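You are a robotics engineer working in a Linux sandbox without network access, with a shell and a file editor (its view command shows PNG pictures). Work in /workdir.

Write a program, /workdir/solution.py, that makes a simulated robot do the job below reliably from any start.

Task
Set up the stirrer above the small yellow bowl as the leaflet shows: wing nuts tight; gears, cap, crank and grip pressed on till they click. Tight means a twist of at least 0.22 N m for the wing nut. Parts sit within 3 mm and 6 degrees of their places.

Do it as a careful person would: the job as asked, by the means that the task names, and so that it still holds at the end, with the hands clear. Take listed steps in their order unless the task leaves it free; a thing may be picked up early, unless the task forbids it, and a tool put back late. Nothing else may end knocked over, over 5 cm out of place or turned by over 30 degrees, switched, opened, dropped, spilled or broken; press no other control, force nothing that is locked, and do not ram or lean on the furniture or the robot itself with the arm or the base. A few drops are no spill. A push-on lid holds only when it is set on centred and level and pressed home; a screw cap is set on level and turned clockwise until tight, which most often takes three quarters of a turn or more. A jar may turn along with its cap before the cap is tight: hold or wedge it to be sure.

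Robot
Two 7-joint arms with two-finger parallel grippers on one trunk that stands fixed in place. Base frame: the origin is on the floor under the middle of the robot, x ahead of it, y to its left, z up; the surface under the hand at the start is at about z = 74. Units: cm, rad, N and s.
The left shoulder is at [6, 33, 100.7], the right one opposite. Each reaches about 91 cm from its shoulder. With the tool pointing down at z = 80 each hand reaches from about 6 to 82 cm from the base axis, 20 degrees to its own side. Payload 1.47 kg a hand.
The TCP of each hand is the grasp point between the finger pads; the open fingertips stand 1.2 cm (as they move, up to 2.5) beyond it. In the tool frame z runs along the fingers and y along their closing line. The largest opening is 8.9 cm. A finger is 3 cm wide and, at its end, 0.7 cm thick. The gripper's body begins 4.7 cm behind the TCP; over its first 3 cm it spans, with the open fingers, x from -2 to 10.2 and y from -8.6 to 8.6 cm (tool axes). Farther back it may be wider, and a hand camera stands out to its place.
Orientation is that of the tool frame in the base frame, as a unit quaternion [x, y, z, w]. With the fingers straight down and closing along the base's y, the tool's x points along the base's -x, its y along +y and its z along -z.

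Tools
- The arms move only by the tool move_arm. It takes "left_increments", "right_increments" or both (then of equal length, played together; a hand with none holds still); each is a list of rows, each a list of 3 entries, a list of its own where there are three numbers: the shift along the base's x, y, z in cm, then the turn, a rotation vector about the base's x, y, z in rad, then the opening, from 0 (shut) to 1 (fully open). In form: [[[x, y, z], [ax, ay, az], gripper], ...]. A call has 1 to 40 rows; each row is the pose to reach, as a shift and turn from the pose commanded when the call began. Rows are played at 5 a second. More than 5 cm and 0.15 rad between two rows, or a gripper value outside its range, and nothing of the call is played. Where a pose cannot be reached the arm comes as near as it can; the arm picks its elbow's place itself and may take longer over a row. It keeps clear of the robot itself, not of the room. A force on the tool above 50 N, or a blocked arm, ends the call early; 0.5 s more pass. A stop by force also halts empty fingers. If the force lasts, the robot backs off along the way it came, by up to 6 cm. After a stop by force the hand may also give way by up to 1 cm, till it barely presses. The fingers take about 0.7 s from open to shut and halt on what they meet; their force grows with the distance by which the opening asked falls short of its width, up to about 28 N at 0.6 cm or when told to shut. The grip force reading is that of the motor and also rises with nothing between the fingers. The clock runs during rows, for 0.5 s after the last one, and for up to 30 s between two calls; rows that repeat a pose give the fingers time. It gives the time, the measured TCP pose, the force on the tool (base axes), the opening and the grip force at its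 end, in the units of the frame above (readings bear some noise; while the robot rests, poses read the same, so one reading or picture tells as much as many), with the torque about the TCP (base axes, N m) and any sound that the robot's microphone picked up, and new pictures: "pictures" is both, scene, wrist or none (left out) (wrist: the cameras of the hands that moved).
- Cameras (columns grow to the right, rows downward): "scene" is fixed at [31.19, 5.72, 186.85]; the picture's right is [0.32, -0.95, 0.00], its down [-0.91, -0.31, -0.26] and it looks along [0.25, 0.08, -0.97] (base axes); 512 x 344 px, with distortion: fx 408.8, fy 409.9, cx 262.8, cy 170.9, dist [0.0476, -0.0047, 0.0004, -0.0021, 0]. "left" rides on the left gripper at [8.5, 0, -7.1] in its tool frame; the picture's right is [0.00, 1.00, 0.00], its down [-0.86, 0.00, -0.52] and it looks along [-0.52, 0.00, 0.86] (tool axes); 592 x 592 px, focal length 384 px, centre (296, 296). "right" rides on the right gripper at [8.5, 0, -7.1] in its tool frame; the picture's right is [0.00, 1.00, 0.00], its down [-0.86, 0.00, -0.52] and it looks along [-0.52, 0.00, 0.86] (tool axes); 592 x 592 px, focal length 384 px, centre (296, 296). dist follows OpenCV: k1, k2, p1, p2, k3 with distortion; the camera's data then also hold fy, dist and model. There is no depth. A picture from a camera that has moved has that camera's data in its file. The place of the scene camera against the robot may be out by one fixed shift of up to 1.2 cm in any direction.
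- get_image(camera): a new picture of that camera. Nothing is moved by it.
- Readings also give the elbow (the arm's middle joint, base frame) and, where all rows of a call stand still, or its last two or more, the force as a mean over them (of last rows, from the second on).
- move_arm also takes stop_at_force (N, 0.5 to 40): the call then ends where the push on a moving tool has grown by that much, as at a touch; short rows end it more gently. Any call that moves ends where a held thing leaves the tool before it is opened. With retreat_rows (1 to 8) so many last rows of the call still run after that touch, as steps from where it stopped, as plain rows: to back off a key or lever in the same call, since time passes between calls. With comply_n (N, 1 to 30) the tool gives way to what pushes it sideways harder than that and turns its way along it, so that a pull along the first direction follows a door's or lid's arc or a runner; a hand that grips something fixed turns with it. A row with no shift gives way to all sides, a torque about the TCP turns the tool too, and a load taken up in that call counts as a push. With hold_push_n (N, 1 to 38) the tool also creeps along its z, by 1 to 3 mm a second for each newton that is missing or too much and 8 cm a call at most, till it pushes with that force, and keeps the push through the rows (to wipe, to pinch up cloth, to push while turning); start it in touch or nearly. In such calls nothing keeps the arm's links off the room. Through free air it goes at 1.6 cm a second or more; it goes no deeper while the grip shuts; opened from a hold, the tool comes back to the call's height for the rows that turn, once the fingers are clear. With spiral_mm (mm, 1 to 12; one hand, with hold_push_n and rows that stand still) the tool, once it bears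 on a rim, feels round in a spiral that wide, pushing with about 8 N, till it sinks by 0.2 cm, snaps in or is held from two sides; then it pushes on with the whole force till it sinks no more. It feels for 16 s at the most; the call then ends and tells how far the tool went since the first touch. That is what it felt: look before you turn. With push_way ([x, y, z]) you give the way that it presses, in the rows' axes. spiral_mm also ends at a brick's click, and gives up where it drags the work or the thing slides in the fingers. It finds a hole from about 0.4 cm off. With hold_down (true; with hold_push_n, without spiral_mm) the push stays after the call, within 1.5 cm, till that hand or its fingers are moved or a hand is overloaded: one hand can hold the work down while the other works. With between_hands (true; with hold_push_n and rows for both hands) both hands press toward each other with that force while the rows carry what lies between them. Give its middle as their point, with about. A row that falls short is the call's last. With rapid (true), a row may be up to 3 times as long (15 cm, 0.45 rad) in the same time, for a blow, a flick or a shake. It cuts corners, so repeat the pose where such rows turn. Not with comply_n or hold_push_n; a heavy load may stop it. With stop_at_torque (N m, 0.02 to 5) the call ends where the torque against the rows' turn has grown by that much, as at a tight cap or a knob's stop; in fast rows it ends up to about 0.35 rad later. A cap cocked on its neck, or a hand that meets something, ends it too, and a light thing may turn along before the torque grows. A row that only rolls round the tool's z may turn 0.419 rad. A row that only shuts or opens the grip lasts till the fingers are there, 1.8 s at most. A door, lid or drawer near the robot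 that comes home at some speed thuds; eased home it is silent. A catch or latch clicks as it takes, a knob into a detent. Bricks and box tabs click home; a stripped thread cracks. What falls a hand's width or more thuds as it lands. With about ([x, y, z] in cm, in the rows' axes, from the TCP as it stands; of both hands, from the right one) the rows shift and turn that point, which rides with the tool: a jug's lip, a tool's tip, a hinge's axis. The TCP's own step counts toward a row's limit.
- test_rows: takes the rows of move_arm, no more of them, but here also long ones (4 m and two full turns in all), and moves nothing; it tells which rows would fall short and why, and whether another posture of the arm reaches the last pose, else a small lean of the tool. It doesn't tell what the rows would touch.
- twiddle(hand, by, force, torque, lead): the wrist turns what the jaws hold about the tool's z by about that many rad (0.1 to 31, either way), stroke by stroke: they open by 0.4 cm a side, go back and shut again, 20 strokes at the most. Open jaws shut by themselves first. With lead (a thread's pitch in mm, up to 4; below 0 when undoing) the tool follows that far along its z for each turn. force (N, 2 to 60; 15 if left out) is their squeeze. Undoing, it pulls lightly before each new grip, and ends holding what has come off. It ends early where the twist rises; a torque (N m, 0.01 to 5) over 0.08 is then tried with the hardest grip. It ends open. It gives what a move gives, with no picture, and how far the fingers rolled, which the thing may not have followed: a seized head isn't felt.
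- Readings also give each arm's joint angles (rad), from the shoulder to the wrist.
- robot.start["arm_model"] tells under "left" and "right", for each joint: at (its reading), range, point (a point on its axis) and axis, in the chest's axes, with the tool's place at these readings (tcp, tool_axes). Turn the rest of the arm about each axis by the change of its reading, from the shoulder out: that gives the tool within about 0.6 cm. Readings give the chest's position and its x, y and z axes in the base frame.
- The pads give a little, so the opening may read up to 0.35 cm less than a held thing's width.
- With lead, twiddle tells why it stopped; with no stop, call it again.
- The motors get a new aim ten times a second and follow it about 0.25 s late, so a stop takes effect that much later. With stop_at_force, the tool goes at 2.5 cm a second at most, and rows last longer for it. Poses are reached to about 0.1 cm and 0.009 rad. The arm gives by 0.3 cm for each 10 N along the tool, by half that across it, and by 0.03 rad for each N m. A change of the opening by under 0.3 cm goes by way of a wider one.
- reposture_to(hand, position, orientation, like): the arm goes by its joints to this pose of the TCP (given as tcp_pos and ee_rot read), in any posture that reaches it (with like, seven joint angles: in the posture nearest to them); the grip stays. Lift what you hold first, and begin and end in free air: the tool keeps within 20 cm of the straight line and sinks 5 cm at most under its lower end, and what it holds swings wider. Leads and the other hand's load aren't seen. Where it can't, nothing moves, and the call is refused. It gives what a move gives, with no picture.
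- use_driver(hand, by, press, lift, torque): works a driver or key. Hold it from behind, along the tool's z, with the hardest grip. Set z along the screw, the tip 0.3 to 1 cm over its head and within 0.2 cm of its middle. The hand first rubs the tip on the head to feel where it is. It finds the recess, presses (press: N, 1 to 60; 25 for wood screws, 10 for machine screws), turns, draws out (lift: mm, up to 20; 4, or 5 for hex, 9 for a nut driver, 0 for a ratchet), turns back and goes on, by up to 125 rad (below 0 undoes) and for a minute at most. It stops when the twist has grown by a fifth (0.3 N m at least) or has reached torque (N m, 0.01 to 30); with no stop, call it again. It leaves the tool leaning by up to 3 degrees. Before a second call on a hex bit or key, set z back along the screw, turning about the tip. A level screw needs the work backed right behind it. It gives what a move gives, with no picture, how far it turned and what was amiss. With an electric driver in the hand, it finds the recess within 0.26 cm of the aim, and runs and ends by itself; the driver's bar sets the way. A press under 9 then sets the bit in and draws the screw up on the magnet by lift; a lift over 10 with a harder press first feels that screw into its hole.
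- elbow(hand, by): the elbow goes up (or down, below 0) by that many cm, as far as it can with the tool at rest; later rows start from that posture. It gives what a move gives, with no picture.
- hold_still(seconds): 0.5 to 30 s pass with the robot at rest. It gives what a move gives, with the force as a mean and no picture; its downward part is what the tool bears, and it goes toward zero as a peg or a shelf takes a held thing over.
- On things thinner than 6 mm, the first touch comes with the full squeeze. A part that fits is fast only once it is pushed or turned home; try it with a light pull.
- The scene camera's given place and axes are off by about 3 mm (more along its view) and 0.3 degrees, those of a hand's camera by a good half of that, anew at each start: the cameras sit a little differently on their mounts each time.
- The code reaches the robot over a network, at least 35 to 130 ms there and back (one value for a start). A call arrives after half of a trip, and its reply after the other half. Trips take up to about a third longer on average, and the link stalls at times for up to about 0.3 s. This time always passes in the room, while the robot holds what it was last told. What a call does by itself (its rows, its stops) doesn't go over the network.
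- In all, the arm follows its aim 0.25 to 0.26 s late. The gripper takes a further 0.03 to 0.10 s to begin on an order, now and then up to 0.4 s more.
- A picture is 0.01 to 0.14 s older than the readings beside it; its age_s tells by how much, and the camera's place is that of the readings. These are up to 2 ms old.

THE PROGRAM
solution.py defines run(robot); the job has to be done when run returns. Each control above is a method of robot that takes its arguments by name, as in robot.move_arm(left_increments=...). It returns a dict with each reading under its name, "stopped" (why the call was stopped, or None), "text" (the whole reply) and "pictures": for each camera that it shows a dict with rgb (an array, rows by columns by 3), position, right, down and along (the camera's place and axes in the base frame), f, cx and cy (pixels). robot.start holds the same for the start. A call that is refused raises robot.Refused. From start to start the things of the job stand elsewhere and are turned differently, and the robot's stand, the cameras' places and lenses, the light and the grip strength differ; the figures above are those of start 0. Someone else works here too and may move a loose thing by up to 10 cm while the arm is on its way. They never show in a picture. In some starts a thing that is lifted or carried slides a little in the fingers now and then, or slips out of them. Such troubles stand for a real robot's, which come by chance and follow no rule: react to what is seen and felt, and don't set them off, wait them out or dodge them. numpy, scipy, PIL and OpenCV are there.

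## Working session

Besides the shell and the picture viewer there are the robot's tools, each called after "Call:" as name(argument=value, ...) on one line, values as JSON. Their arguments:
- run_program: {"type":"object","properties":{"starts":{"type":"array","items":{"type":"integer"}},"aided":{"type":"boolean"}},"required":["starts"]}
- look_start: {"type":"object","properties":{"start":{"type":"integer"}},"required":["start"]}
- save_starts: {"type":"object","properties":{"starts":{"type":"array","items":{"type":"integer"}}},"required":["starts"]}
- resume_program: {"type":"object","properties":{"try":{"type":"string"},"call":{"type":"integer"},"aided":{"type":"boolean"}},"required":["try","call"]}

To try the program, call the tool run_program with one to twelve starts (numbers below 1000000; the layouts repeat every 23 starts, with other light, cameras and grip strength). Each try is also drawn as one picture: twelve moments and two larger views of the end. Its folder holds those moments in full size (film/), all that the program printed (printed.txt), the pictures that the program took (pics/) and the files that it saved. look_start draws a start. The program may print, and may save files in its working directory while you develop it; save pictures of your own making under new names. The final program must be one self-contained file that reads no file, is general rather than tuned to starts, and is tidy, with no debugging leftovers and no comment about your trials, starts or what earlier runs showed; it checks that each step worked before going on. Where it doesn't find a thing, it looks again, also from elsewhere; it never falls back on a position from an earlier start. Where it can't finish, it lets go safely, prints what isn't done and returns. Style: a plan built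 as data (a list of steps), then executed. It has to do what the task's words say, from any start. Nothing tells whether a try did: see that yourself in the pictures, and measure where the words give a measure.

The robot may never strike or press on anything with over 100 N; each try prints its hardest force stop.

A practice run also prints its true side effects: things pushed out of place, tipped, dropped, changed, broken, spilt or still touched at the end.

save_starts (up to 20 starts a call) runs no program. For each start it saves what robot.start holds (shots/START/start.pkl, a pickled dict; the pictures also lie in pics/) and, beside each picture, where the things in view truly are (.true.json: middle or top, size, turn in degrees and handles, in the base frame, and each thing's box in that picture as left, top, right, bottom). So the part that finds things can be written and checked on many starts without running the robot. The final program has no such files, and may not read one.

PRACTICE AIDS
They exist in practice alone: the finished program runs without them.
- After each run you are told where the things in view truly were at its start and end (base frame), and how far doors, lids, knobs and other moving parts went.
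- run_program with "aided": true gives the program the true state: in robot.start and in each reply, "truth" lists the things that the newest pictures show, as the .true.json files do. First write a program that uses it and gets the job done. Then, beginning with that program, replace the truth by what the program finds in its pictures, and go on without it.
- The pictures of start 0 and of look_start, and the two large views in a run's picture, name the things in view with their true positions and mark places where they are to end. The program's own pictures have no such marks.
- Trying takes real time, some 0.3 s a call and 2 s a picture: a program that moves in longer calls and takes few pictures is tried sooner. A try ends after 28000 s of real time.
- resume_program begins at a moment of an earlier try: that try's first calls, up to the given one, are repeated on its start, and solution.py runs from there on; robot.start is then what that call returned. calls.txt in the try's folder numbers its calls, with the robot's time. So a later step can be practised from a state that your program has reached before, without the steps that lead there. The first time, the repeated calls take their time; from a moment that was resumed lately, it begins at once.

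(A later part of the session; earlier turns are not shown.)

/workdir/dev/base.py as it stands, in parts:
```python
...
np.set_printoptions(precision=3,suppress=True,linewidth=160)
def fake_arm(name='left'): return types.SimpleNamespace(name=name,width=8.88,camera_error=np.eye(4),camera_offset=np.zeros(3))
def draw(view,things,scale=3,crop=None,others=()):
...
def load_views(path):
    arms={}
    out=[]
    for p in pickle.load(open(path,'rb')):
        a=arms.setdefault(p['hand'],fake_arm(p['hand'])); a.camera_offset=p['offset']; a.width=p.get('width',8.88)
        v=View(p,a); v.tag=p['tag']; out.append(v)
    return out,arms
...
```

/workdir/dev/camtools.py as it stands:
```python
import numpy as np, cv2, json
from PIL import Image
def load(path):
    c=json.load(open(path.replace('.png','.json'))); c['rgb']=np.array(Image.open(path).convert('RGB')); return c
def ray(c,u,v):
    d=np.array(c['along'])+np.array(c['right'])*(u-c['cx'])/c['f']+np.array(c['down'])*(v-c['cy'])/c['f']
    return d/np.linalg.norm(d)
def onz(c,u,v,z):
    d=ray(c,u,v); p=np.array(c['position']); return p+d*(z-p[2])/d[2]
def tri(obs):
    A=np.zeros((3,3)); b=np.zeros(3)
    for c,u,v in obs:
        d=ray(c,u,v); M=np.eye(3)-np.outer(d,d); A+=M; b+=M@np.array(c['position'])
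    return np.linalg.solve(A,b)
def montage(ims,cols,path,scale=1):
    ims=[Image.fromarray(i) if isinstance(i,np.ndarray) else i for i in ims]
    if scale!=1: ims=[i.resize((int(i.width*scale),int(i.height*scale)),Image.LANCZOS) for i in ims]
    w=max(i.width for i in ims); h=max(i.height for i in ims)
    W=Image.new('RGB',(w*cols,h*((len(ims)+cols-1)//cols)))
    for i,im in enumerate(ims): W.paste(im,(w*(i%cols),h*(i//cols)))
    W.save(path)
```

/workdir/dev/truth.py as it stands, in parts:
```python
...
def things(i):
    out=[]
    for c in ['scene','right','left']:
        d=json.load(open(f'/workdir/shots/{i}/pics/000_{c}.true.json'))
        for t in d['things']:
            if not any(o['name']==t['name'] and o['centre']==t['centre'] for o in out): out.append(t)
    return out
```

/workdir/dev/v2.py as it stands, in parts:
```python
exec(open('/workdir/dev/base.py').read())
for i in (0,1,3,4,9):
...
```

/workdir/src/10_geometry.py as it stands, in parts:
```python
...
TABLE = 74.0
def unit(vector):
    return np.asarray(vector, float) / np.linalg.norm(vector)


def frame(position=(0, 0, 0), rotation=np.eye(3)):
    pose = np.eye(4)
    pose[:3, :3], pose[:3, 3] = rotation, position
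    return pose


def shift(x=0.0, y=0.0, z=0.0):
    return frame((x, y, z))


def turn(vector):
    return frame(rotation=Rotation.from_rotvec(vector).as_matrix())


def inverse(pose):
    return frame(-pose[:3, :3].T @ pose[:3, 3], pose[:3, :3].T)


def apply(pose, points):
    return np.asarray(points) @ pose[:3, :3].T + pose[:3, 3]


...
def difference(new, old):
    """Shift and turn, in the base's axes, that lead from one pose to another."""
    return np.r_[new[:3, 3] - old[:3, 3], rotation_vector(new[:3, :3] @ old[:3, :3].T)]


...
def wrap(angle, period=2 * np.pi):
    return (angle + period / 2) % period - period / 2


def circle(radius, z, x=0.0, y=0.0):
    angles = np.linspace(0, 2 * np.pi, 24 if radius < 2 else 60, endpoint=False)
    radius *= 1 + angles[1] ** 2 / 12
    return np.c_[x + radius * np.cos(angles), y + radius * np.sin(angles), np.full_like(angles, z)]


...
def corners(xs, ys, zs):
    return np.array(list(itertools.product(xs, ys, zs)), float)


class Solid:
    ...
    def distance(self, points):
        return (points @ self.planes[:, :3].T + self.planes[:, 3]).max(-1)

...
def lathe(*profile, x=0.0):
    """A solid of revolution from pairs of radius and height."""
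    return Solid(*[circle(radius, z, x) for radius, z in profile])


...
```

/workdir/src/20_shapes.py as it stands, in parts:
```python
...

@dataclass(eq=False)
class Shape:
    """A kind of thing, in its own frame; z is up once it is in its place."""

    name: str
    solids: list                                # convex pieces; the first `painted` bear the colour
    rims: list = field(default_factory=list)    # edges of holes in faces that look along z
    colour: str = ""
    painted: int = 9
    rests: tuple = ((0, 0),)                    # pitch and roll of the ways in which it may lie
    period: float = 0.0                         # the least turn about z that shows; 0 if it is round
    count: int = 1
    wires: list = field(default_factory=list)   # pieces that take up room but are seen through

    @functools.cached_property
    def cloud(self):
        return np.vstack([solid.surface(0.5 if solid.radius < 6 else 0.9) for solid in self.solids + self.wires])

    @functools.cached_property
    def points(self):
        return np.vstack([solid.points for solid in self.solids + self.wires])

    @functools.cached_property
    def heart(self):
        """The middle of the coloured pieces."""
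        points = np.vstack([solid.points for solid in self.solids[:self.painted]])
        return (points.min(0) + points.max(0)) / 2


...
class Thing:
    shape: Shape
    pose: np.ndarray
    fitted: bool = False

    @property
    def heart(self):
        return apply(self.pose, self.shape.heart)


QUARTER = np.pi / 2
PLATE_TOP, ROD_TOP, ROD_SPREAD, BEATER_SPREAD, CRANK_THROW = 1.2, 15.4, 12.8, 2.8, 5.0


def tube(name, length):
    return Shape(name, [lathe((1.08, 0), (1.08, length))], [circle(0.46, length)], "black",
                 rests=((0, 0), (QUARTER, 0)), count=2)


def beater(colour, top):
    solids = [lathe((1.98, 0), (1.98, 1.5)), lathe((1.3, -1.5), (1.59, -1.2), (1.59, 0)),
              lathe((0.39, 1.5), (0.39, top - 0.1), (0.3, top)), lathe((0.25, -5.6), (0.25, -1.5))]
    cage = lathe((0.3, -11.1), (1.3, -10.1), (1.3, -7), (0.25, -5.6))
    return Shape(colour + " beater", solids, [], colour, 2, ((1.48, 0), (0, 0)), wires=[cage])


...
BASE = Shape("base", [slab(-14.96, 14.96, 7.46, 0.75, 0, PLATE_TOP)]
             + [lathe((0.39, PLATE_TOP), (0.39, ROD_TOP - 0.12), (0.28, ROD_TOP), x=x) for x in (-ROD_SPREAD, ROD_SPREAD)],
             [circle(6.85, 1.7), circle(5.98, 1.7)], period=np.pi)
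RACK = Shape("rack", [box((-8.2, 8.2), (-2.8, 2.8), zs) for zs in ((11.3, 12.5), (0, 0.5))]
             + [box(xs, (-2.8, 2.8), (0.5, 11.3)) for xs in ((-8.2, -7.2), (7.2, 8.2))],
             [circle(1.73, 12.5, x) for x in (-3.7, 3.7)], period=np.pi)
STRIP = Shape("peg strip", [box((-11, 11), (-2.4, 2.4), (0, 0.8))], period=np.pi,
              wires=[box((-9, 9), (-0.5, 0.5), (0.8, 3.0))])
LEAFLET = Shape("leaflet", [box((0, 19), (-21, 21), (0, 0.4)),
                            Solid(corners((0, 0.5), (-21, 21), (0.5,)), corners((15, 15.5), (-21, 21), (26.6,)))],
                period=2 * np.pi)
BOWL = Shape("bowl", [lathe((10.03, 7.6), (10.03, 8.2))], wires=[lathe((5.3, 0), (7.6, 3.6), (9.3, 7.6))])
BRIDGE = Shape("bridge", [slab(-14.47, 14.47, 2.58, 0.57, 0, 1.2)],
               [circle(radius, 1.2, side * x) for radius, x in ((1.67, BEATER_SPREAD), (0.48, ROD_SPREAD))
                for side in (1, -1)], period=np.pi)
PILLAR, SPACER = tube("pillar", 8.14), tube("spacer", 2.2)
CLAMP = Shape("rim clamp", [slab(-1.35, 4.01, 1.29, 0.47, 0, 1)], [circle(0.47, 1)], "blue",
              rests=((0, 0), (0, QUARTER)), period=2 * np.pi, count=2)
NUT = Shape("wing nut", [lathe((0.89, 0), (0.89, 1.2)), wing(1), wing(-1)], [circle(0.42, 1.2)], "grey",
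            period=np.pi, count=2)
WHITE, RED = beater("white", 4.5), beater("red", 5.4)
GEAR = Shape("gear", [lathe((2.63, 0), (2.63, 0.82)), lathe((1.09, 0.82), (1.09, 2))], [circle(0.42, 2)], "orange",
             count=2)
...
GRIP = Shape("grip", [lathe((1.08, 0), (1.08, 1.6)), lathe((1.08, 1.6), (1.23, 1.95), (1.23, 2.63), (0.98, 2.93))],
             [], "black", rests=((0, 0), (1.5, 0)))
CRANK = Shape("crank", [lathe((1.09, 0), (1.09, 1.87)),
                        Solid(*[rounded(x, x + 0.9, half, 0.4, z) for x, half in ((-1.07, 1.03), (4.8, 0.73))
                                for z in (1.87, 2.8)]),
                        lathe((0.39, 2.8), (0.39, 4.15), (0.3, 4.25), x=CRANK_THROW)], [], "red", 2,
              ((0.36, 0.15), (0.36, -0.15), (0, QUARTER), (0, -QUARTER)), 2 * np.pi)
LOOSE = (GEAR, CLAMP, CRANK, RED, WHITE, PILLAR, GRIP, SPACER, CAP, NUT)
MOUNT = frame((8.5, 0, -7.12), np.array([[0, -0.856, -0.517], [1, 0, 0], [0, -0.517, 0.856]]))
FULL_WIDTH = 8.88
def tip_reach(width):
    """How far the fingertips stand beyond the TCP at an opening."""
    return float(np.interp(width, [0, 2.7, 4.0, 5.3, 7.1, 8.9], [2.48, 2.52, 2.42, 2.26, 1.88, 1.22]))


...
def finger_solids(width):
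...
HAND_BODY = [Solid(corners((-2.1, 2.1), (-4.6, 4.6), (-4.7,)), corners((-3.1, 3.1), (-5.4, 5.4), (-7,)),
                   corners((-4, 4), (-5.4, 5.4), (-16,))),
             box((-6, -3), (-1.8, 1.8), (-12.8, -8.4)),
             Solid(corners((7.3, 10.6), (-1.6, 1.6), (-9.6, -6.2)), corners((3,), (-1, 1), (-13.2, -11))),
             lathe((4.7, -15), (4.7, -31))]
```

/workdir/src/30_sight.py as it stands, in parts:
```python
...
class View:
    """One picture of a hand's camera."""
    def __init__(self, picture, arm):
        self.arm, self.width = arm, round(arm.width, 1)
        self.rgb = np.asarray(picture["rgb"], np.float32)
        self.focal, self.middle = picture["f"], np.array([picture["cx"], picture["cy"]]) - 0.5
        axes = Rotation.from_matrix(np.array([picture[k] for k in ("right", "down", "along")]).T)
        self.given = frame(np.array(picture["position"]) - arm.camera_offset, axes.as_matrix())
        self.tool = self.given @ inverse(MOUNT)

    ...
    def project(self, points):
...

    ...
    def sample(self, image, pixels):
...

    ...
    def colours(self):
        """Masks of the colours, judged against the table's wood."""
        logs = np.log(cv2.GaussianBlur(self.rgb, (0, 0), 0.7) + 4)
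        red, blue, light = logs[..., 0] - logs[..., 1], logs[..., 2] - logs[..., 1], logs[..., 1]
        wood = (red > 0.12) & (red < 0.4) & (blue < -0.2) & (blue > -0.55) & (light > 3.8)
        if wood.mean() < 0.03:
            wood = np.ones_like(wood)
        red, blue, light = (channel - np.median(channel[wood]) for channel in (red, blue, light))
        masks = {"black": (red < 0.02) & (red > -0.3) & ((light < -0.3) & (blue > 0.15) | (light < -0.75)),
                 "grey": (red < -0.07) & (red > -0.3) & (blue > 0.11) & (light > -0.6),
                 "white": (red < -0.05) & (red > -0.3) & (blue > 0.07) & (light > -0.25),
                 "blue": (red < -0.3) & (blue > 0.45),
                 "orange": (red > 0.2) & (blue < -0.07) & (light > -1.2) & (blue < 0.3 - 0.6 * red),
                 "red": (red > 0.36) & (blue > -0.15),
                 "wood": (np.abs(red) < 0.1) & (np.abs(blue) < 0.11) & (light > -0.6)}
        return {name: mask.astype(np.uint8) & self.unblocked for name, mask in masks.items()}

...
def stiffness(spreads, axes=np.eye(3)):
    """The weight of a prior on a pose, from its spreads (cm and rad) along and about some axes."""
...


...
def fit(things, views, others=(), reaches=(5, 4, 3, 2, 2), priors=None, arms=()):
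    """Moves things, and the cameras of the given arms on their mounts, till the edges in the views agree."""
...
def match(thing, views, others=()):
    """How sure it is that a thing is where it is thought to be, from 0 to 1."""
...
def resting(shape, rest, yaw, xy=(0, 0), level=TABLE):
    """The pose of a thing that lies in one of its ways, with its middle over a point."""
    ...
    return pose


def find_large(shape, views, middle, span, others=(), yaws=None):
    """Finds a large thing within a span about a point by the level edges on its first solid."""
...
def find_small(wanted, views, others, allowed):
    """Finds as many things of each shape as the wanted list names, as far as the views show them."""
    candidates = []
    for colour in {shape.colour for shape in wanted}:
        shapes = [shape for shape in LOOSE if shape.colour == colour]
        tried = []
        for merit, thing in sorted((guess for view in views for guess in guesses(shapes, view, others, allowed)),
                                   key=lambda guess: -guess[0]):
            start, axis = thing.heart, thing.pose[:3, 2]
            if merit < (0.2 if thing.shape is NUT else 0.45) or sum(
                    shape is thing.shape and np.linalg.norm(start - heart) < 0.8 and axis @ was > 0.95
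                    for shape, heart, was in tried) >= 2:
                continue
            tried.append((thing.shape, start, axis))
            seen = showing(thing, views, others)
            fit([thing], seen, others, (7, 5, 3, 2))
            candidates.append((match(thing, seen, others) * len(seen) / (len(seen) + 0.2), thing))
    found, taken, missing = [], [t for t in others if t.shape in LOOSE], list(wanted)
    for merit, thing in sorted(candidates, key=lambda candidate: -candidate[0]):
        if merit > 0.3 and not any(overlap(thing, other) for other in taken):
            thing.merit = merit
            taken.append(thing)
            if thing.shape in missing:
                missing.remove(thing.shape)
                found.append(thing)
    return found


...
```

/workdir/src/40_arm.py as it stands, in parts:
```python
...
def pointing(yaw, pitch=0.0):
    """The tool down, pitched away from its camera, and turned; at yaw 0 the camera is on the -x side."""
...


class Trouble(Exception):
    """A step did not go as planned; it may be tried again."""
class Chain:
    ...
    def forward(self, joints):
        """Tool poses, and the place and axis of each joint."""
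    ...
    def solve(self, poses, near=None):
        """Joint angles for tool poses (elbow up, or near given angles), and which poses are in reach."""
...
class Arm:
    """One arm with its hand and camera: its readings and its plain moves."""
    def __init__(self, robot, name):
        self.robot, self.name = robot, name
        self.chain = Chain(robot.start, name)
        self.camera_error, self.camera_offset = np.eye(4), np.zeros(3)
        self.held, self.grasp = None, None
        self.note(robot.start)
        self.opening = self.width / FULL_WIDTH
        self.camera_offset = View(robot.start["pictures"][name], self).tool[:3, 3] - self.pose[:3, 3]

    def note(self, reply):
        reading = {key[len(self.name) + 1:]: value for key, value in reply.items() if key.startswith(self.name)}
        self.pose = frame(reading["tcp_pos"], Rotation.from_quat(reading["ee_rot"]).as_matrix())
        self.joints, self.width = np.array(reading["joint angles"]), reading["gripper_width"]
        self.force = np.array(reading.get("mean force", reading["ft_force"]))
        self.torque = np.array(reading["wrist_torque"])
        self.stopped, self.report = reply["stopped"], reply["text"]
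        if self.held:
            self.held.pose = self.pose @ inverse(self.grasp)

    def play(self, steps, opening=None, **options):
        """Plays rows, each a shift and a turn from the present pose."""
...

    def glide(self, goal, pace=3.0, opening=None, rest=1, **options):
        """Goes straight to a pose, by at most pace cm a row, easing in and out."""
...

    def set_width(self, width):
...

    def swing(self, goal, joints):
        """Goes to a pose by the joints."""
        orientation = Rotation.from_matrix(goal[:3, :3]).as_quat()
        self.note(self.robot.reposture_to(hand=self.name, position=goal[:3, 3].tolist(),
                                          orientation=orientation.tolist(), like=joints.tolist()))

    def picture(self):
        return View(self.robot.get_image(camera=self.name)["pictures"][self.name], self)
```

```bash
cd /workdir; python - <<'E'
import re
p='src/20_shapes.py'; s=open(p).read()
s=s.replace('''@dataclass(eq=False)
class Shape:''','''@dataclass(eq=False)
class Hold:
    """A line on a thing along which the pads can close on it: z runs up the line and y across it."""

    pose: np.ndarray
    length: float
    width: float


def holds(low, high, width, x=0.0, turns=(0,)):
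    return [Hold(shift(x, 0, low) @ turn(Z * angle), high - low, width) for angle in turns]


@dataclass(eq=False)
class Shape:''')
s=s.replace('''    wires: list = field(default_factory=list)   # pieces that take up room but are seen through
''','''    wires: list = field(default_factory=list)   # pieces that take up room but are seen through
    holds: list = field(default_factory=list)
''')
s=s.replace('''    pose: np.ndarray
    fitted: bool = False

    @property
    def heart(self):
        return apply(self.pose, self.shape.heart)
''','''    pose: np.ndarray
    carrier: "Thing" = None                     # what it has been mounted on

    @property
    def heart(self):
        return apply(self.pose, self.shape.heart)

    @property
    def cloud(self):
        return apply(self.pose, self.shape.cloud)
''')
s=s.replace('''def tube(name, length):
    return Shape(name, [lathe((1.08, 0), (1.08, length))], [circle(0.46, length)], "black",
                 rests=((0, 0), (QUARTER, 0)), count=2)''','''def tube(name, length, *lows):
    return Shape(name, [lathe((1.08, 0), (1.08, length))], [circle(0.46, length)], "black",
                 rests=((0, 0), (QUARTER, 0)), count=2, holds=[holds(low, length, 2.16)[0] for low in lows])''')
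s=s.replace('''((1.48, 0), (0, 0)), wires=[cage])''','''((1.48, 0), (0, 0)), wires=[cage],
                 holds=holds(1.75, top, 0.78))''')
s=s.replace('''BOWL = Shape("bowl", [lathe((10.03, 7.6), (10.03, 8.2))], wires=[lathe((5.3, 0), (7.6, 3.6), (9.3, 7.6))])
''','''BOWL = Shape("bowl", [lathe((10.03, 7.6), (10.03, 8.2))], wires=[lathe((5.3, 0), (7.6, 3.6), (9.3, 7.6))],
             holds=[Hold(shift(0, 9.45, 7.9) @ turn(-X * 0.3) @ shift(z=-1.6) @ turn(Z * angle), 2.0, 1.3)
                    for angle in (0, np.pi)])
BOWL.cloud = np.vstack([circle(radius, z) for radius, z in ((2, 0.3), (4, 0.3), (5.3, 0), (6.1, 1.2), (6.8, 2.4), (7.5, 3.6),
                                                            (8, 5), (8.5, 6.3), (8.9, 8.2), (10, 7.6), (10, 8.2))])
''')
s=s.replace('''                for side in (1, -1)], period=np.pi)
PILLAR, SPACER = tube("pillar", 8.14), tube("spacer", 2.2)''','''                for side in (1, -1)], period=np.pi, holds=holds(0.2, 1.2, 5.16))
PILLAR, SPACER = tube("pillar", 8.14, 6.5, 3.5), tube("spacer", 2.2, 0.35)''')
s=s.replace('''period=2 * np.pi, count=2)''','''period=2 * np.pi, count=2, holds=holds(0.22, 1, 2.58, 0.5, (0, np.pi)))''')
s=s.replace('''            period=np.pi, count=2)''','''            period=np.pi, count=2, holds=holds(0.3, 1.2, 1.78))''')
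s=s.replace('''             count=2)
CAP = Shape("cap", [lathe((0.78, 0), (0.78, 1.2), (0.58, 1.38))], [], "black", rests=((0, 0), (QUARTER, 0)))''','''             count=2, holds=holds(1.0, 2, 2.18))
CAP = Shape("cap", [lathe((0.78, 0), (0.78, 1.2), (0.58, 1.38))], [], "black", rests=((0, 0), (QUARTER, 0)),
            holds=holds(0.25, 1.2, 1.56))''')
s=s.replace('''rests=((0, 0), (1.5, 0)))''','''rests=((0, 0), (1.5, 0)), holds=holds(0.9, 2.63, 2.46))''')
s=s.replace('''(0, QUARTER), (0, -QUARTER)), 2 * np.pi)''','''(0, QUARTER), (0, -QUARTER)), 2 * np.pi,
              holds=holds(0.3, 1.87, 2.18, 0, (0, np.pi)))''')
open(p,'w').write(s)

p='src/30_sight.py'; s=open(p).read()
s=s.replace('''frame(np.array(picture["position"]) - arm.camera_offset, axes.as_matrix())''','''frame(picture["position"], axes.as_matrix())''')
s=s.replace('''        if wood.mean() < 0.03:
            wood = np.ones_like(wood)
        red, blue, light = (channel - np.median(channel[wood]) for channel in (red, blue, light))
''','''        if wood.mean() > 0.15:
            self.arm.tint = np.median(red[wood]), np.median(blue[wood])
        red, blue = red - self.arm.tint[0], blue - self.arm.tint[1]
        light = light - (np.median(light[wood]) if wood.mean() > 0.03 else np.log(self.rgb.mean()))
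''')
s=s.replace('''            thing.merit = merit
''','')
open(p,'w').write(s)

p='src/40_arm.py'; s=open(p).read()
s=s.replace('''        self.camera_error, self.camera_offset = np.eye(4), np.zeros(3)
''','''        self.camera_error, self.tint, self.bias = np.eye(4), (0.2, -0.33), np.zeros(3)
''')
s=s.replace('''        self.camera_offset = View(robot.start["pictures"][name], self).tool[:3, 3] - self.pose[:3, 3]
''','''        self.bias = self.pose[:3, 3] - View(robot.start["pictures"][name], self).tool[:3, 3]
        self.note(robot.start)
''')
s=s.replace('''frame(reading["tcp_pos"], Rotation''','''frame(reading["tcp_pos"] - self.bias, Rotation''')
s=s.replace('''position=goal[:3, 3].tolist(),''','''position=(goal[:3, 3] + self.bias).tolist(),''')
open(p,'w').write(s)
p='dev/base.py'; s=open(p).read()
s=s.replace("camera_offset=np.zeros(3))","tint=(0.2,-0.33))").replace("a.camera_offset=p['offset']; ","")
open(p,'w').write(s)
E
cat > src/50_room.py <<'E'
# ---------------------------------------------------------------- the room

def hand_solids(width):
    return finger_solids(round(width, 1)) + HAND_BODY


class Obstacles:
    """The table and the surfaces of some things."""

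    def __init__(self, things):
        self.cloud = np.vstack([np.zeros((0, 3))] + [thing.cloud for thing in things])

    def gap(self, pose, solids, limit=3.0):
        """How far some solids at a pose stay off, up to a limit."""
        points = np.vstack([solid.points for solid in solids])
        local = apply(inverse(pose), self.cloud)
        local = local[((local > points.min(0) - limit) & (local < points.max(0) + limit)).all(1)]
        least = min(limit, apply(pose, points)[:, 2].min() - TABLE)
        for solid in solids:
            near = local[((local - solid.centre) ** 2).sum(1) < (solid.radius + least) ** 2]
            least = solid.distance(near).min(initial=least)
        return least

    def link_gap(self, joint_points):
        """How far the forearm and the wrist stay off."""
        least = joint_points[3:, 2].min() - TABLE
        for a, b in ((joint_points[3], joint_points[4]), (joint_points[4], joint_points[6])):
            near = self.cloud[self.cloud[:, 2] > min(a[2], b[2]) - 12] - a
            along = np.clip(near @ (b - a) / ((b - a) @ (b - a)), 0, 1)
            least = np.linalg.norm(near - np.outer(along, b - a), axis=1).min(initial=least)
        return least - 6.5


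def raised(pose, height):
    return shift(z=height) @ pose


class Room:
    """The two arms, what is known of the things on the table, and the ways between them."""

    def __init__(self, robot):
        self.left, self.right = self.arms = [Arm(robot, name) for name in ("left", "right")]
        self.things, self.views = [], []
        self.active = None

    def obstacles(self, *without):
        held = [arm.held for arm in self.arms]
        return Obstacles(thing for thing in self.things if thing not in without and thing not in held)

    def gaps(self, arm, postures, obstacles):
        """How far the arm, its hand and its load stay off in each posture."""
        poses, points, _ = arm.chain.forward(postures)
        for pose, joint_points in zip(poses, points):
            gap = min(obstacles.gap(pose, hand_solids(arm.width)), obstacles.link_gap(joint_points))
            if arm.held:
                shape = arm.held.shape
                gap = min(gap, obstacles.gap(pose @ inverse(arm.grasp), shape.solids + shape.wires))
            yield gap

    def overhead(self, arm, pose, joints, level):
        """A pose at a level above another, drawn toward the shoulder if need be, with its joints."""
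        height = max(level - pose[2, 3], 0)
        if height < 1:
            return pose, joints
        inward = unit((arm.chain.points[0] - pose[:3, 3]) * (1, 1, 0))
        poses = [frame(height * (Z + share * inward)) @ pose for share in (0, 0.4, 0.8, 1.2)]
        postures, within = arm.chain.solve(poses, near=joints)
        return (poses[within.argmax()], postures[within.argmax()]) if within.any() else (pose, joints)

    def travel(self, arm, goal, joints):
        """Takes the hand to a pose, over whatever stands in the way."""
        self.use(arm)
        obstacles = self.obstacles()
        wanted = min(2.5, *self.gaps(arm, np.array([arm.joints, joints]), obstacles))
        ways = []
        for level in min(arm.pose[2, 3], goal[2, 3]) + np.arange(0, 40, 4):
            start, first = self.overhead(arm, arm.pose, arm.joints, level)
            end, last = self.overhead(arm, goal, joints, level)
            count = int(np.abs(last - first)[:6].sum() * 20 + abs(last - first)[6] * 4) + 2
            legs = np.vstack([np.linspace(arm.joints, first, 6), np.linspace(last, joints, 6)])
            spare = min(min(self.gaps(arm, legs, obstacles)) - wanted + 0.5,
                        min(self.gaps(arm, np.linspace(first, last, count), obstacles)) - 2.5)
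            ways.append((spare, start, end, last))
            if spare >= 0:
                break
        spare, start, end, last = max(ways, key=lambda way: way[0])
        if spare < -2:
            raise Trouble("there is no clear way")
        if start is not arm.pose:
            arm.glide(start, rest=0)
            arm.check_way()
        arm.swing(end, last)
        arm.check_way()
        if end is not goal:
            arm.glide(goal)
            arm.check_way()

    def use(self, arm):
        """Makes room for an arm by parking the other."""
        previous, self.active = self.active, arm
        if previous not in (None, arm):
            self.active = previous
            self.park(previous)
            self.active = arm

    def park(self, arm):
        side = 1 if arm is self.left else -1
        pose = frame((30, 60 * side, TABLE + 34)) @ pointing(np.pi + side * 0.8)
        self.travel(arm, pose, arm.chain.solve(pose)[0][0])

    def look(self, arm, target, distance, yaw=None, pitch=-0.4, floor=TABLE):
        """A picture of a point from about that far, if the arm can take one."""
        options = list(itertools.product(np.arange(12) * np.pi / 6, (-0.5, -0.3, -0.1, 0.1), (0, 4, 8)))
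        poses = [frame(target) @ pointing(y, p) @ frame(-MOUNT[:3, 3] - MOUNT[:3, 2] * (distance + more))
                 for y, p, more in options]
        postures, within = arm.chain.solve(poses)
        costs = [(0.3 * abs(joints[6] - arm.joints[6]) if yaw is None else abs(wrap(y - yaw)))
                 + 3 * abs(p - pitch) + 0.05 * more for (y, p, more), joints in zip(options, postures)]
        obstacles = self.obstacles()
        for k in np.argsort(costs):
            if within[k] and poses[k][2, 3] >= floor and min(self.gaps(arm, postures[[k]], obstacles)) > 2.9:
                self.travel(arm, poses[k], postures[k])
                return arm.picture()
        return None

    def nearest_arm(self, point):
        return min(self.arms, key=lambda arm: np.linalg.norm(arm.chain.points[0] - point))

    def allowed(self, point):
        """Whether a loose part may lie at a point: near the base, and not behind the leaflet's face."""
        ahead, aside, _ = apply(inverse(self.leaflet.pose), point)
        x, y, _ = np.abs(point - self.base.pose[:3, 3])
        return x < 42 and y < 72 and not (ahead > 0 and abs(aside) < 21)

    def survey(self):
        """Looks over the table, and finds the things on it and the cameras' errors."""
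        for arm in self.arms:
            arm.glide(raised(arm.pose, TABLE + 36 - arm.pose[2, 3]), rest=0)
        self.active = self.right
        high = TABLE + 30
        self.views = [self.look(self.left, (55, 20, TABLE), 48, 0.5, -0.3, high)]
        self.base = find_large(BASE, self.views, (55, 20), (25, 25))
        self.things = [self.base]
        middle = self.base.pose[:3, 3]
        for x, y, yaw, pitch in SURVEY:
            arm = self.left if y > 0 else self.right
            self.views.append(self.look(arm, middle + (x, y, 0), 40, yaw, pitch, high))
        self.views = [view for view in self.views if view]
        fit([self.base], self.views)
        if self.base.pose[1, 0] < 0:
            self.base.pose = self.base.pose @ turn(Z * np.pi)
        for shape, offset, span, yaws in LARGE:
            self.things.append(find_large(shape, self.views, middle[:2] + offset, span, self.things, yaws))
        self.leaflet = self.things[1]
        wanted = [shape for shape in LOOSE for _ in range(shape.count)]
        self.things += find_small(wanted, self.views, self.things, self.allowed)
        fit(self.things, self.views, self.things, (4, 3, 2, 2), arms=self.arms)

    def is_table(self, points):
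        """Whether the survey showed bare table under some points."""
        points = (points * (1, 1, 0) + Z * TABLE)[None]
        bare = np.zeros(points.shape[:2], bool)
        for view in self.views:
            bare |= view.sample(np.pad(view.colours["wood"][2:-2, 2:-2], 2), view.project(points)) > 0
        return bare.mean() > 0.97


SURVEY = ((-12, 2, QUARTER, -0.3), (12, 10, np.pi, -0.5), (14, 38, np.pi, -0.5), (-10, 36, -QUARTER, -0.3),
          (-14, -44, -QUARTER, -0.3), (12, -44, np.pi, -0.5), (12, -18, np.pi, -0.5), (-14, -18, QUARTER, -0.3))
LARGE = ((LEAFLET, (18, 0), (14, 14), np.arange(-0.2, 0.21, 0.02)), (BOWL, (-8, 30), (25, 30), None),
         (BRIDGE, (0, 0), (35, 25), None), (RACK, (5, 30), (16, 16), None), (STRIP, (0, -32), (16, 16), None))


E
cat > src/60_grasps.py <<'E'
# ---------------------------------------------------------------- choosing grasps

TILTS = (0, 0.2, -0.2, 0.4, -0.4, 0.6, -0.6, 0.8, -0.8, 1.0, -1.0, 1.2, -1.2, 1.5, -1.5)
HOVER = 9.0


def spins(period):
    return [turn(Z * angle) for angle in np.arange(0, 2 * np.pi - 0.01, period or np.pi / 12)]


def steepness(pose):
    """The angle between the fingers and the plumb line."""
    return math.acos(np.clip(-pose[2, 2], -1, 1))


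def levelled(thing):
    """The pose of a thing; if it is round and lies, rolled so that its y is level."""
    axis = thing.pose[:3, 2]
    if thing.shape.period or axis[2] > 0.99:
        return thing.pose
    across = unit(np.cross(Z, axis))
    return frame(thing.pose[:3, 3], np.array([np.cross(across, axis), across, axis]).T)


def grasp_on(hold, tilt):
    """The tool's pose, in a thing's frame, at which the pads' lowest corner meets the hold's low end."""
    rise = 1.5 * (abs(math.cos(tilt)) + abs(math.sin(tilt)))
    return hold.pose @ shift(z=rise) @ pointing(0, tilt) @ shift(z=1.5 - tip_reach(hold.width))


def off_table(pose, width):
    """A tool pose, lifted as far as the fingertips need."""
    lowest = min(apply(pose, solid.points)[:, 2].min() for solid in finger_solids(round(width, 1)))
    return raised(pose, max(TABLE + 0.2 - lowest, 0))


def bite(hold, grasp):
    """How long a piece of the hold lies between the pads."""
    line = apply(inverse(grasp) @ hold.pose, np.outer(np.linspace(0, hold.length, 40), Z))
    depth = tip_reach(hold.width) - line[:, 2]
    return hold.length * np.mean((np.abs(line[:, 0]) < 1.5) & (depth > -0.01) & (depth < 4))


@dataclass
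class Reach:
    """One way for a hand to come to a thing or to a place."""

    cost: float
    pose: np.ndarray
    hover: np.ndarray
    joints: np.ndarray
    opening: float
    spin: np.ndarray


def best_reach(arm, options, width, around, everything):
    """The best Reach among options of (spin, poses from the innermost to the hover), or None."""
    if not options:
        return None
    inner, within = arm.chain.solve([poses[0] for _, poses in options])
    options, inner = list(itertools.compress(options, within)), inner[within]
    if not options:
        return None
    outer, within = arm.chain.solve([poses[-1] for _, poses in options], near=inner)
    within &= np.maximum(np.abs(inner[:, 6]), np.abs(outer[:, 6])) < 2.75
    costs = (np.array([steepness(poses[0]) for _, poses in options]) ** 2 + 0.04 * np.abs(outer - arm.joints).max(1)
             + 0.03 * np.abs(outer[:, 6]) + np.maximum(1 - np.minimum(inner[:, 3], outer[:, 3]), 0))
    best = None
    for k in sorted(np.flatnonzero(within), key=lambda k: costs[k]):
        if best and best.cost <= costs[k]:
            break
        spin, poses = options[k]
        if everything.link_gap(arm.chain.forward(inner[[k]])[1][0]) < 1:
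            continue
        for spare in (2.0, 1.4, 0.8):
            opening = min(width + spare, FULL_WIDTH)
            if everything.gap(poses[0], hand_solids(opening), 0.1) < 0.08:
                continue
            gap = min(around.gap(raised(pose, 0.8), hand_solids(opening), 1.0) for pose in poses)
            cost = costs[k] + 1.5 * (1 - gap) ** 2 + 0.15 * (2 - spare) ** 2
            if gap > 0.15 and (not best or cost < best.cost):
                best = Reach(cost, poses[0], poses[-1], outer[k], opening, spin)
            if gap > 0.9:
                break
    return best


@dataclass
class Place:
    """Where a thing is to go, and how it gets there from above."""

    pose: np.ndarray
    period: float           # the turns about its z that are as good; 0 for any
    depth: float = 0.0      # how far it sinks after its first possible touch
    drop: float = 0.0       # how far above its seat it may be let go
    tilt: float = 1.6       # the greatest angle of the fingers to its z


@dataclass
class Route:
    """How one arm takes a thing and puts it in a place."""

    cost: float
    arm: Arm
    hold: Hold
    grasp: np.ndarray
    pick: Reach
    place: Place


def reach_thing(arm, thing, hold, tilt, around):
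    pose, options = levelled(thing), []
    for spin in spins(thing.shape.period):
        tool = pose @ spin @ grasp_on(hold, tilt)
        if steepness(tool) < 1.15 and abs(tool[2, 1]) < 0.35:
            tool = off_table(tool, hold.width)
            if bite(hold, inverse(pose @ spin) @ tool) > min(0.6 * hold.length, 1.3):
                options.append((spin, [tool @ shift(z=-back) for back in (0, 2, 5, HOVER)]))
    everything = Obstacles([thing])
    everything.cloud = np.vstack([everything.cloud, around.cloud])
    return best_reach(arm, options, hold.width, around, everything)


def reach_place(arm, place, width, grasp, around):
    options = []
    for spin in spins(place.period):
        tool = place.pose @ spin @ grasp
        heights = np.linspace(place.drop, place.depth + 3.5, 4)
        options.append((spin, [raised(tool, height) for height in heights]))
    return best_reach(arm, options, width, around, around)


def best_route(arms, thing, place, around):
    """The best Route for any of the arms, or None."""
    best = None
    for tilt, arm, hold in itertools.product(TILTS, arms, thing.shape.holds):
        least = tilt ** 2 + 0.02 * thing.shape.holds.index(hold)
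        if abs(tilt) > place.tilt or best and best.cost < 2 * least + 0.3:
            continue
        pick = reach_thing(arm, thing, hold, tilt, around)
        if pick and not (best and best.cost < pick.cost + least):
            grasp = inverse(levelled(thing) @ pick.spin) @ pick.pose
            put = reach_place(arm, place, hold.width, grasp, around)
            if put and not (best and best.cost < pick.cost + put.cost + least):
                best = Route(pick.cost + put.cost + least, arm, hold, grasp, pick, place)
    return best


E
cat > src/70_work.py <<'E'
# ---------------------------------------------------------------- the work

@dataclass(eq=False)
class Step:
    """One part of the leaflet and its place on a part mounted before."""

    name: str
    shape: Shape
    carrier: str
    seat: np.ndarray        # its pose in the carrier's frame
    depth: float            # how far it slides down to get there
    finish: str = "set"     # "set", "screw" or "press"
    drop: float = 0.0


IN_HAND = (0.4, 0.05, 0.2, 0.01, 0.06, 0.02)
SEATED = stiffness((0.3, 0.3, 0.03, 0.004, 0.004, 0.05))


class Worker(Room):
    """Takes parts and mounts them."""

    def __init__(self, robot):
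        super().__init__(robot)
        self.mounted = {}

    def loose(self, shape):
        return [thing for thing in self.things if thing.shape is shape and not thing.carrier]

    def place_for(self, step):
        period = 0.0 if step.finish == "screw" else step.shape.period
        tilt = {"set": 1.6, "press": 0.8, "screw": 0.0}[step.finish]
        return Place(self.mounted[step.carrier].pose @ step.seat, period, step.depth, step.drop, tilt)

    def resting_places(self, thing, around):
        """Free places on the table where a thing could be put down, the handiest first."""
        shape, tree = thing.shape, cKDTree(around.cloud[:, :2])
        spots = self.base.pose[:3, 3] + corners(np.arange(-36, 24, 3), np.arange(-60, 60, 3), (0,))
        reaches = np.array([np.linalg.norm((spots - arm.chain.points[0])[:, :2], axis=1) for arm in self.arms])
        clear = tree.query(spots[:, :2])[0]
        far = reaches.max(0) if self.nearest_arm(thing.heart) is self.right else np.abs(reaches[0] - 48) + 50
        rim = circle(3.5, 0)
        for k in np.argsort(np.maximum(far, 58) - 2 * np.minimum(clear, 8)):
            if clear[k] < 4 or not self.is_table(spots[k] + rim):
                continue
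            round_and_upright = not shape.period and shape.rests[0] == (0, 0)
            for yaw in [0] if round_and_upright else np.arange(0, 2 * np.pi, np.pi / 3):
                pose = resting(shape, shape.rests[0], yaw, spots[k, :2])
                points = apply(pose, shape.cloud)
                if tree.query(points[:, :2])[0].min() > 2.5 and self.is_table(points):
                    yield Place(pose, 0.0 if round_and_upright else 2 * np.pi)

    def plan_route(self, step):
        """A part and a route that brings it to its place, or else to where it can be taken better."""
        place, parts = self.place_for(step), self.loose(step.shape)
        routes = [(best_route(self.arms, part, place, self.obstacles(part)), part) for part in parts]
        routes = [(route, part) for route, part in routes if route]
        if routes:
            return (*min(routes, key=lambda pair: pair[0].cost), True)
        for part in parts:
            around = self.obstacles(part)
            for stop in itertools.islice(self.resting_places(part, around), 30):
                if best_route(self.arms[:1], Thing(part.shape, stop.pose), place, around):
                    route = best_route(self.arms, part, stop, around)
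                    if route:
                        return route, part, False
        raise Trouble(f"no way to take a {step.shape.name}" if parts else f"no {step.shape.name} in sight")

    def take(self, route, part):
        arm, pick = route.arm, route.pick
        part.pose = levelled(part) @ pick.spin
        self.travel(arm, pick.hover, pick.joints)
        if arm.width < 6:
            arm.set_width(FULL_WIDTH)
        views = [arm.picture()]
        before = part.pose
        fit([part], views, self.things, (10, 7, 5, 3, 2))
        self.trace("hover", part, views, before)
        if match(part, views, self.things) < 0.25:
            self.things.remove(part)
            raise Trouble(f"the {part.shape.name} is not where it was")
        if not part.shape.period:
            part.pose = nearest_spin(part.pose, before)
        arm.glide(off_table(part.pose @ route.grasp, route.hold.width) @ shift(z=-3.2), opening=pick.opening / FULL_WIDTH)
        goal = off_table(part.pose @ route.grasp, route.hold.width)
        arm.glide(goal, pace=0.5, stop_at_force=5)
        if arm.stopped:
            arm.glide(pick.hover)
            raise Trouble("the fingers met something")
        arm.set_width(0)
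        self.trace("closed", part)
        if abs(arm.width + 0.1 - route.hold.width) > 0.45 + (part.shape is BOWL):
            arm.set_width(pick.opening)
            arm.glide(pick.hover)
            raise Trouble(f"the fingers missed the {part.shape.name}")
        arm.held, arm.grasp = part, inverse(part.pose) @ arm.pose
        arm.grasp = arm.grasp @ shift(y=apply(inverse(arm.grasp), route.hold.pose @ (0, 0, route.hold.length / 2, 1))[1]
                                      if False else 0)
        arm.glide(raised(arm.pose, 7), pace=1.5)
        arm.check_way()

    def refit_held(self, arm, view):
        part, before = arm.held, arm.held.pose
        spreads = np.array(IN_HAND) * (1, 1, 1, 1, 1, 1) if part.shape is not BOWL else (0.5, 0.5, 0.5, 0.15, 0.1, 0.05)
        fit([part], [view], (), (12, 8, 6, 4, 3, 2), [stiffness(spreads, arm.pose[:3, :3])])
        if not part.shape.period:
            part.pose = nearest_spin(part.pose, before)
        self.trace("held", part, [view], before)
        arm.grasp = inverse(part.pose) @ arm.pose

    def refit_mounted(self, thing, views):
        """Fits a thing that stands or is mounted, and moves along what it carries."""
        before = thing.pose
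        fit([thing], views, self.things, (6, 4, 3, 2, 2), [SEATED])
        self.trace("carrier", thing, views, before)
        change = thing.pose @ inverse(before)
        for other in self.things:
            carrier = other.carrier
            while carrier and carrier is not thing:
                carrier = carrier.carrier
            if carrier:
                other.pose = change @ other.pose

    def bring(self, arm, place):
        """Carries what the hand holds to above a place."""
        self.refit_held(arm, arm.picture())
        reach = reach_place(arm, place, arm.width, arm.grasp, self.obstacles())
        if not reach:
            raise Trouble("the place is out of reach")
        self.travel(arm, reach.hover, reach.joints)
        return reach

    def let_go(self, arm, opening, height):
        arm.held = None
        arm.set_width(opening)
        back = arm.pose @ shift(z=-2.5)
        arm.glide(back, pace=1.0, rest=0)
        arm.glide(raised(back, height))

    def put_down(self, arm, place):
        part = arm.held
        reach = self.bring(arm, place)
        self.refit_held(arm, arm.picture())
        goal = place.pose @ reach.spin @ arm.grasp
        arm.glide(raised(goal, 1))
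        arm.glide(raised(goal, -0.3), pace=0.2, stop_at_force=2)
        self.trace("down", part)
        self.let_go(arm, reach.opening, 6)
        part.pose = place.pose

    def mount(self, arm, step):
        part, carrier = arm.held, self.mounted[step.carrier]
        reach = self.bring(arm, self.place_for(step))
        views = []
        for height in (step.depth + 0.7, step.depth + 0.5):
            views.append(arm.picture())
            self.refit_held(arm, views[-1])
            self.refit_mounted(carrier, views)
            seat = carrier.pose @ step.seat @ reach.spin
            arm.glide(raised(seat @ arm.grasp, height))
        self.trace("above", part, None, raised(seat, height))
        goal = raised(seat @ arm.grasp, step.drop or -0.2)
        arm.glide(goal, pace=0.4, stop_at_force=4)
        self.trace("sunk", part, None, seat)
        if part.pose[2, 3] - seat[2, 3] > max(step.depth - 0.3, 0.4):
            arm.play([np.zeros(6)] * 3, hold_push_n=8, spiral_mm=4, push_way=[0, 0, -1])
            self.trace("spiral", part, None, seat)
            if step.finish == "set":
                arm.glide(raised(arm.pose, goal[2, 3] - arm.pose[2, 3]), pace=0.4, stop_at_force=8)
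                self.trace("sunk", part, None, seat)
        if step.finish == "press":
            arm.play([np.zeros(6)] * 10, hold_push_n=25, push_way=[0, 0, -1])
            self.trace("pressed", part, None, seat)
        if step.finish == "screw":
            self.screw(arm, seat)
        self.let_go(arm, reach.opening, max(step.depth, 5))
        part.carrier, part.pose = carrier, seat if step.finish != "screw" else nearest_spin(seat, part.pose)
        self.mounted[step.name] = part
        view = arm.picture()
        before = part.pose
        fit([part], [view], self.things, (8, 6, 4, 3, 2), [stiffness((0.3, 0.3, 0.1, 0.01, 0.01, 0.1))])
        self.trace("mounted", part, [view], before)

    def screw(self, arm, seat):
        part = arm.held
        for stroke in range(30):
            axis = part.pose[:3, 3]
            rows = [difference(frame(axis) @ turn(-Z * angle) @ frame(-axis) @ arm.pose, arm.pose) for angle in [1e-3]]
            room = min(arm.joints[6] + 2.0, np.pi)
            about = (axis - arm.pose[:3, 3]).tolist()
            rows = [np.r_[0, 0, 0, 0, 0, -angle] for angle in np.linspace(0, max(room, 0.1), 23)[1:]]
            arm.play(rows, hold_push_n=4, stop_at_torque=0.3, about=about)
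            self.trace("stroke", part, None, seat)
            if arm.stopped and "torque" in arm.stopped:
                return
            arm.held = None
            arm.set_width(5.6)
            arm.play([np.r_[0, 0, 0, 0, 0, angle] for angle in np.linspace(0, np.pi, 9)[1:]], about=about and (axis - arm.pose[:3, 3]).tolist())
            arm.set_width(0)
            arm.held, arm.grasp = part, inverse(part.pose) @ arm.pose

    def perform(self, step):
        for _ in range(3):
            route, part, direct = self.plan_route(step)
            self.trace("route", part, route=route, direct=direct)
            self.take(route, part)
            if direct:
                return self.mount(route.arm, step)
            self.put_down(route.arm, route.place)

    def trace(self, *what, **more):
        pass


def nearest_spin(pose, like):
    """A pose turned about its own z to be as like another as it can."""
    left = pose[:3, :3].T @ like[:3, :3]
    return pose @ turn(Z * math.atan2(left[1, 0] - left[0, 1], left[0, 0] + left[1, 1]))


E
cat > src/80_plan.py <<'E'
def make_plan():
    """The leaflet's steps in their order; x runs along the base toward the robot's left."""
    sides = (("left", ROD_SPREAD), ("right", -ROD_SPREAD))
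    plan, level = [Step("bowl", BOWL, "base", shift(z=PLATE_TOP), 1.5)], PLATE_TOP
    for shape, height in ((PILLAR, 8.14), (CLAMP, 1.0), (SPACER, 2.2)):
        plan += [Step(f"{side} {shape.name}", shape, "base", shift(x, 0, level) @ turn(Z * np.pi * (x > 0)),
                      ROD_TOP - level, drop=1.0 if shape is PILLAR else 0.0) for side, x in sides]
        level += height
    plan.append(Step("bridge", BRIDGE, "base", shift(z=level), ROD_TOP - level))
    level += 1.2
    plan += [Step(f"{side} wing nut", NUT, "base", shift(x, 0, level), ROD_TOP - level, "screw") for side, x in sides]
    return plan + [
        Step("white beater", WHITE, "bridge", shift(BEATER_SPREAD, 0, 1.2), 11.1),
        Step("red beater", RED, "bridge", shift(-BEATER_SPREAD, 0, 1.2), 11.1),
        Step("left gear", GEAR, "white beater", shift(z=1.5), 3.0, "press"),
        Step("right gear", GEAR, "red beater", shift(z=1.5), 3.9, "press"),
        Step("crank", CRANK, "red beater", shift(z=3.5) @ turn(Z * np.pi), 1.9, "press"),
        Step("cap", CAP, "white beater", shift(z=3.5), 1.0, "press"),
        Step("grip", GRIP, "crank", shift(CRANK_THROW, 0, 2.8), 1.45, "press")]


E
python - <<'E'
p='/workdir/src/40_arm.py'; s=open(p).read()
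s=s.replace('''    def picture(self):''','''    def check_way(self):
        """Raises Trouble if the last move was stopped or the load is gone."""
        if self.held and self.width < 0.3:
            raise Trouble(f"the {self.held.shape.name} slipped out")
        if self.stopped:
            raise Trouble(f"the {self.name} arm was stopped: {self.stopped}")

    def picture(self):''')
open(p,'w').write(s)
p='/workdir/src/70_work.py'; s=open(p).read()
s=s.replace('''        arm.grasp = arm.grasp @ shift(y=apply(inverse(arm.grasp), route.hold.pose @ (0, 0, route.hold.length / 2, 1))[1]
                                      if False else 0)
''','''        arm.grasp = arm.grasp @ shift(y=apply(inverse(arm.grasp) @ route.hold.pose, Z * route.hold.length / 2)[1])
''')
s=s.replace('''            rows = [difference(frame(axis) @ turn(-Z * angle) @ frame(-axis) @ arm.pose, arm.pose) for angle in [1e-3]]
''','')
open(p,'w').write(s)
E
```

```text
(no output)
```

```bash
cd /workdir; cat > dev/t_plan.py <<'E'
exec(open('/workdir/dev/base.py').read())
import time
SH={s.name:s for s in (BASE,RACK,STRIP,LEAFLET,BOWL,BRIDGE)+LOOSE}
def g(self,goal,*a,**k):
    q,ok=self.chain.solve(goal,near=self.joints); self.joints=q[0]; self.pose=goal; self.stopped=None
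    if not ok[0]: print('   !glide unreachable',goal[:3,3].round())
def sw(self,goal,joints): self.pose,self.joints,self.stopped=goal,joints,None
Arm.glide=g; Arm.swing=sw
def setup(i):
    robot=types.SimpleNamespace(start=pickle.load(open(f'/workdir/shots/{i}/start.pkl','rb')))
    w=Worker(robot); w.things=[Thing(SH[n],p) for n,p in pickle.load(open(f'/workdir/pics/det{i}.pkl','rb'))]
    w.base,w.leaflet=w.things[:2]
    if w.base.pose[1,0]<0: w.base.pose=w.base.pose@turn(Z*np.pi)
    w.views=[v for v in survey(i)[0] if v.tag=='s']; w.mounted['base']=w.base; w.active=w.right
    return w
if __name__=='__main__':
  for i in map(int,sys.argv[1:]):
    w=setup(i); s=f'{i}:'; T0=time.time()
    for step in make_plan():
        s+=' '+step.shape.name[:4]
        try:
            for _ in range(3):
                t0=time.time(); r,part,direct=w.plan_route(step); a=r.arm
                w.travel(a,r.pick.hover,r.pick.joints); a.width=r.hold.width
                a.held,a.grasp=part,r.grasp; a.glide(raised(r.pick.pose,7))
                reach=reach_place(a,r.place,a.width,a.grasp,w.obstacles())
                w.travel(a,reach.hover,reach.joints); a.held=None; a.width=reach.opening
                part.pose=r.place.pose
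                s+=f'[{a.name[0]}{"" if direct else "*"} {steepness(r.pick.pose):.1f}/{steepness(reach.pose):.1f} c{r.cost:.1f} {time.time()-t0:.0f}s]'
                if direct: break
        except Trouble as e:
            s+=f'!!{e}'; w.left.held=w.right.held=None
            part=(w.loose(step.shape) or [Thing(step.shape,np.eye(4))])[0]; part.pose=w.place_for(step).pose
        part.carrier=w.mounted[step.carrier]; w.mounted[step.name]=part
    print(s,f'{time.time()-T0:.0f}s',flush=True)
E
(timeout 500 python dev/t_plan.py 0 3 > /tmp/p0.txt 2>&1 &) ; timeout 500 python dev/t_plan.py 1 2; sleep 5; cat /tmp/p0.txt
```

```text
   !glide unreachable [ 73. -13.  90.]
1: bowl[l 0.3/0.3 c0.4 3s] pill[l 0.4/0.4 c1.0 8s] pill[r 0.8/0.8 c2.2 3s] rim [l 0.0/0.0 c0.2 2s] rim [l 0.6/0.6 c1.3 4s] spac[l 0.0/0.0 c0.1 1s] spac[l 0.0/0.0 c0.1 1s] brid[l 0.0/0.0 c0.2 1s] wing[l 0.0/0.0 c0.4 2s] wing[l 0.0/0.0 c1.1 2s] whit[r 0.7/0.8 c2.3 6s] red !!no way to take a red beater gear[l 0.0/0.0 c0.1 2s] gear[l 0.0/0.0 c0.0 1s] cran[l 0.4/0.0 c0.4 2s] cap[l 0.0/0.0 c0.1 2s] grip[r 0.4/0.4 c0.6 3s] 127s
2: bowl[l 0.3/0.3 c0.4 2s] pill[l 0.0/0.0 c0.1 3s] pill[r 0.0/0.0 c0.1 1s] rim [l 0.0/0.0 c0.2 2s] rim [r 0.0/0.0 c0.3 1s] spac[l 0.0/0.0 c0.1 1s] spac[l 0.0/0.0 c0.1 1s] brid[l 0.6/0.6 c2.0 4s] wing[l 0.0/0.0 c0.1 2s] wing[l 0.0/0.0 c0.1 1s] whit!!no way to take a white beater red [l 0.1/0.0 c0.1 1s] gear[l 0.0/0.0 c0.0 1s] gear[r 0.0/0.0 c0.1 1s] cran[r 0.4/0.0 c0.3 1s] cap[l 0.0/0.0 c0.1 1s] grip[l 0.2/0.2 c0.2 1s] 84s
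0: bowl[l 0.3/0.3 c0.4 3s] pill[l 0.0/0.0 c0.3 6s] pill[r 0.4/0.4 c0.6 3s] rim [l 0.0/0.0 c0.2 4s] rim [r 0.6/0.6 c1.3 2s] spac[l 0.0/0.0 c0.1 2s] spac[l 0.0/0.0 c0.1 1s] brid[r 1.0/1.0 c4.1 4s] wing[r* 0.0/0.0 c0.2 2s][l 0.0/0.0 c0.1 1s] wing!!no way to take a wing nut whit!!no way to take a white beater red [l 0.8/0.6 c1.7 5s] gear[l 0.0/0.0 c0.1 2s] gear[r 0.4/0.4 c0.8 2s] cran[r* 0.2/0.2 c0.3 3s][l 0.4/0.0 c0.3 1s] cap[l 0.0/0.0 c0.1 1s] grip!!no grip in sight 167s
```

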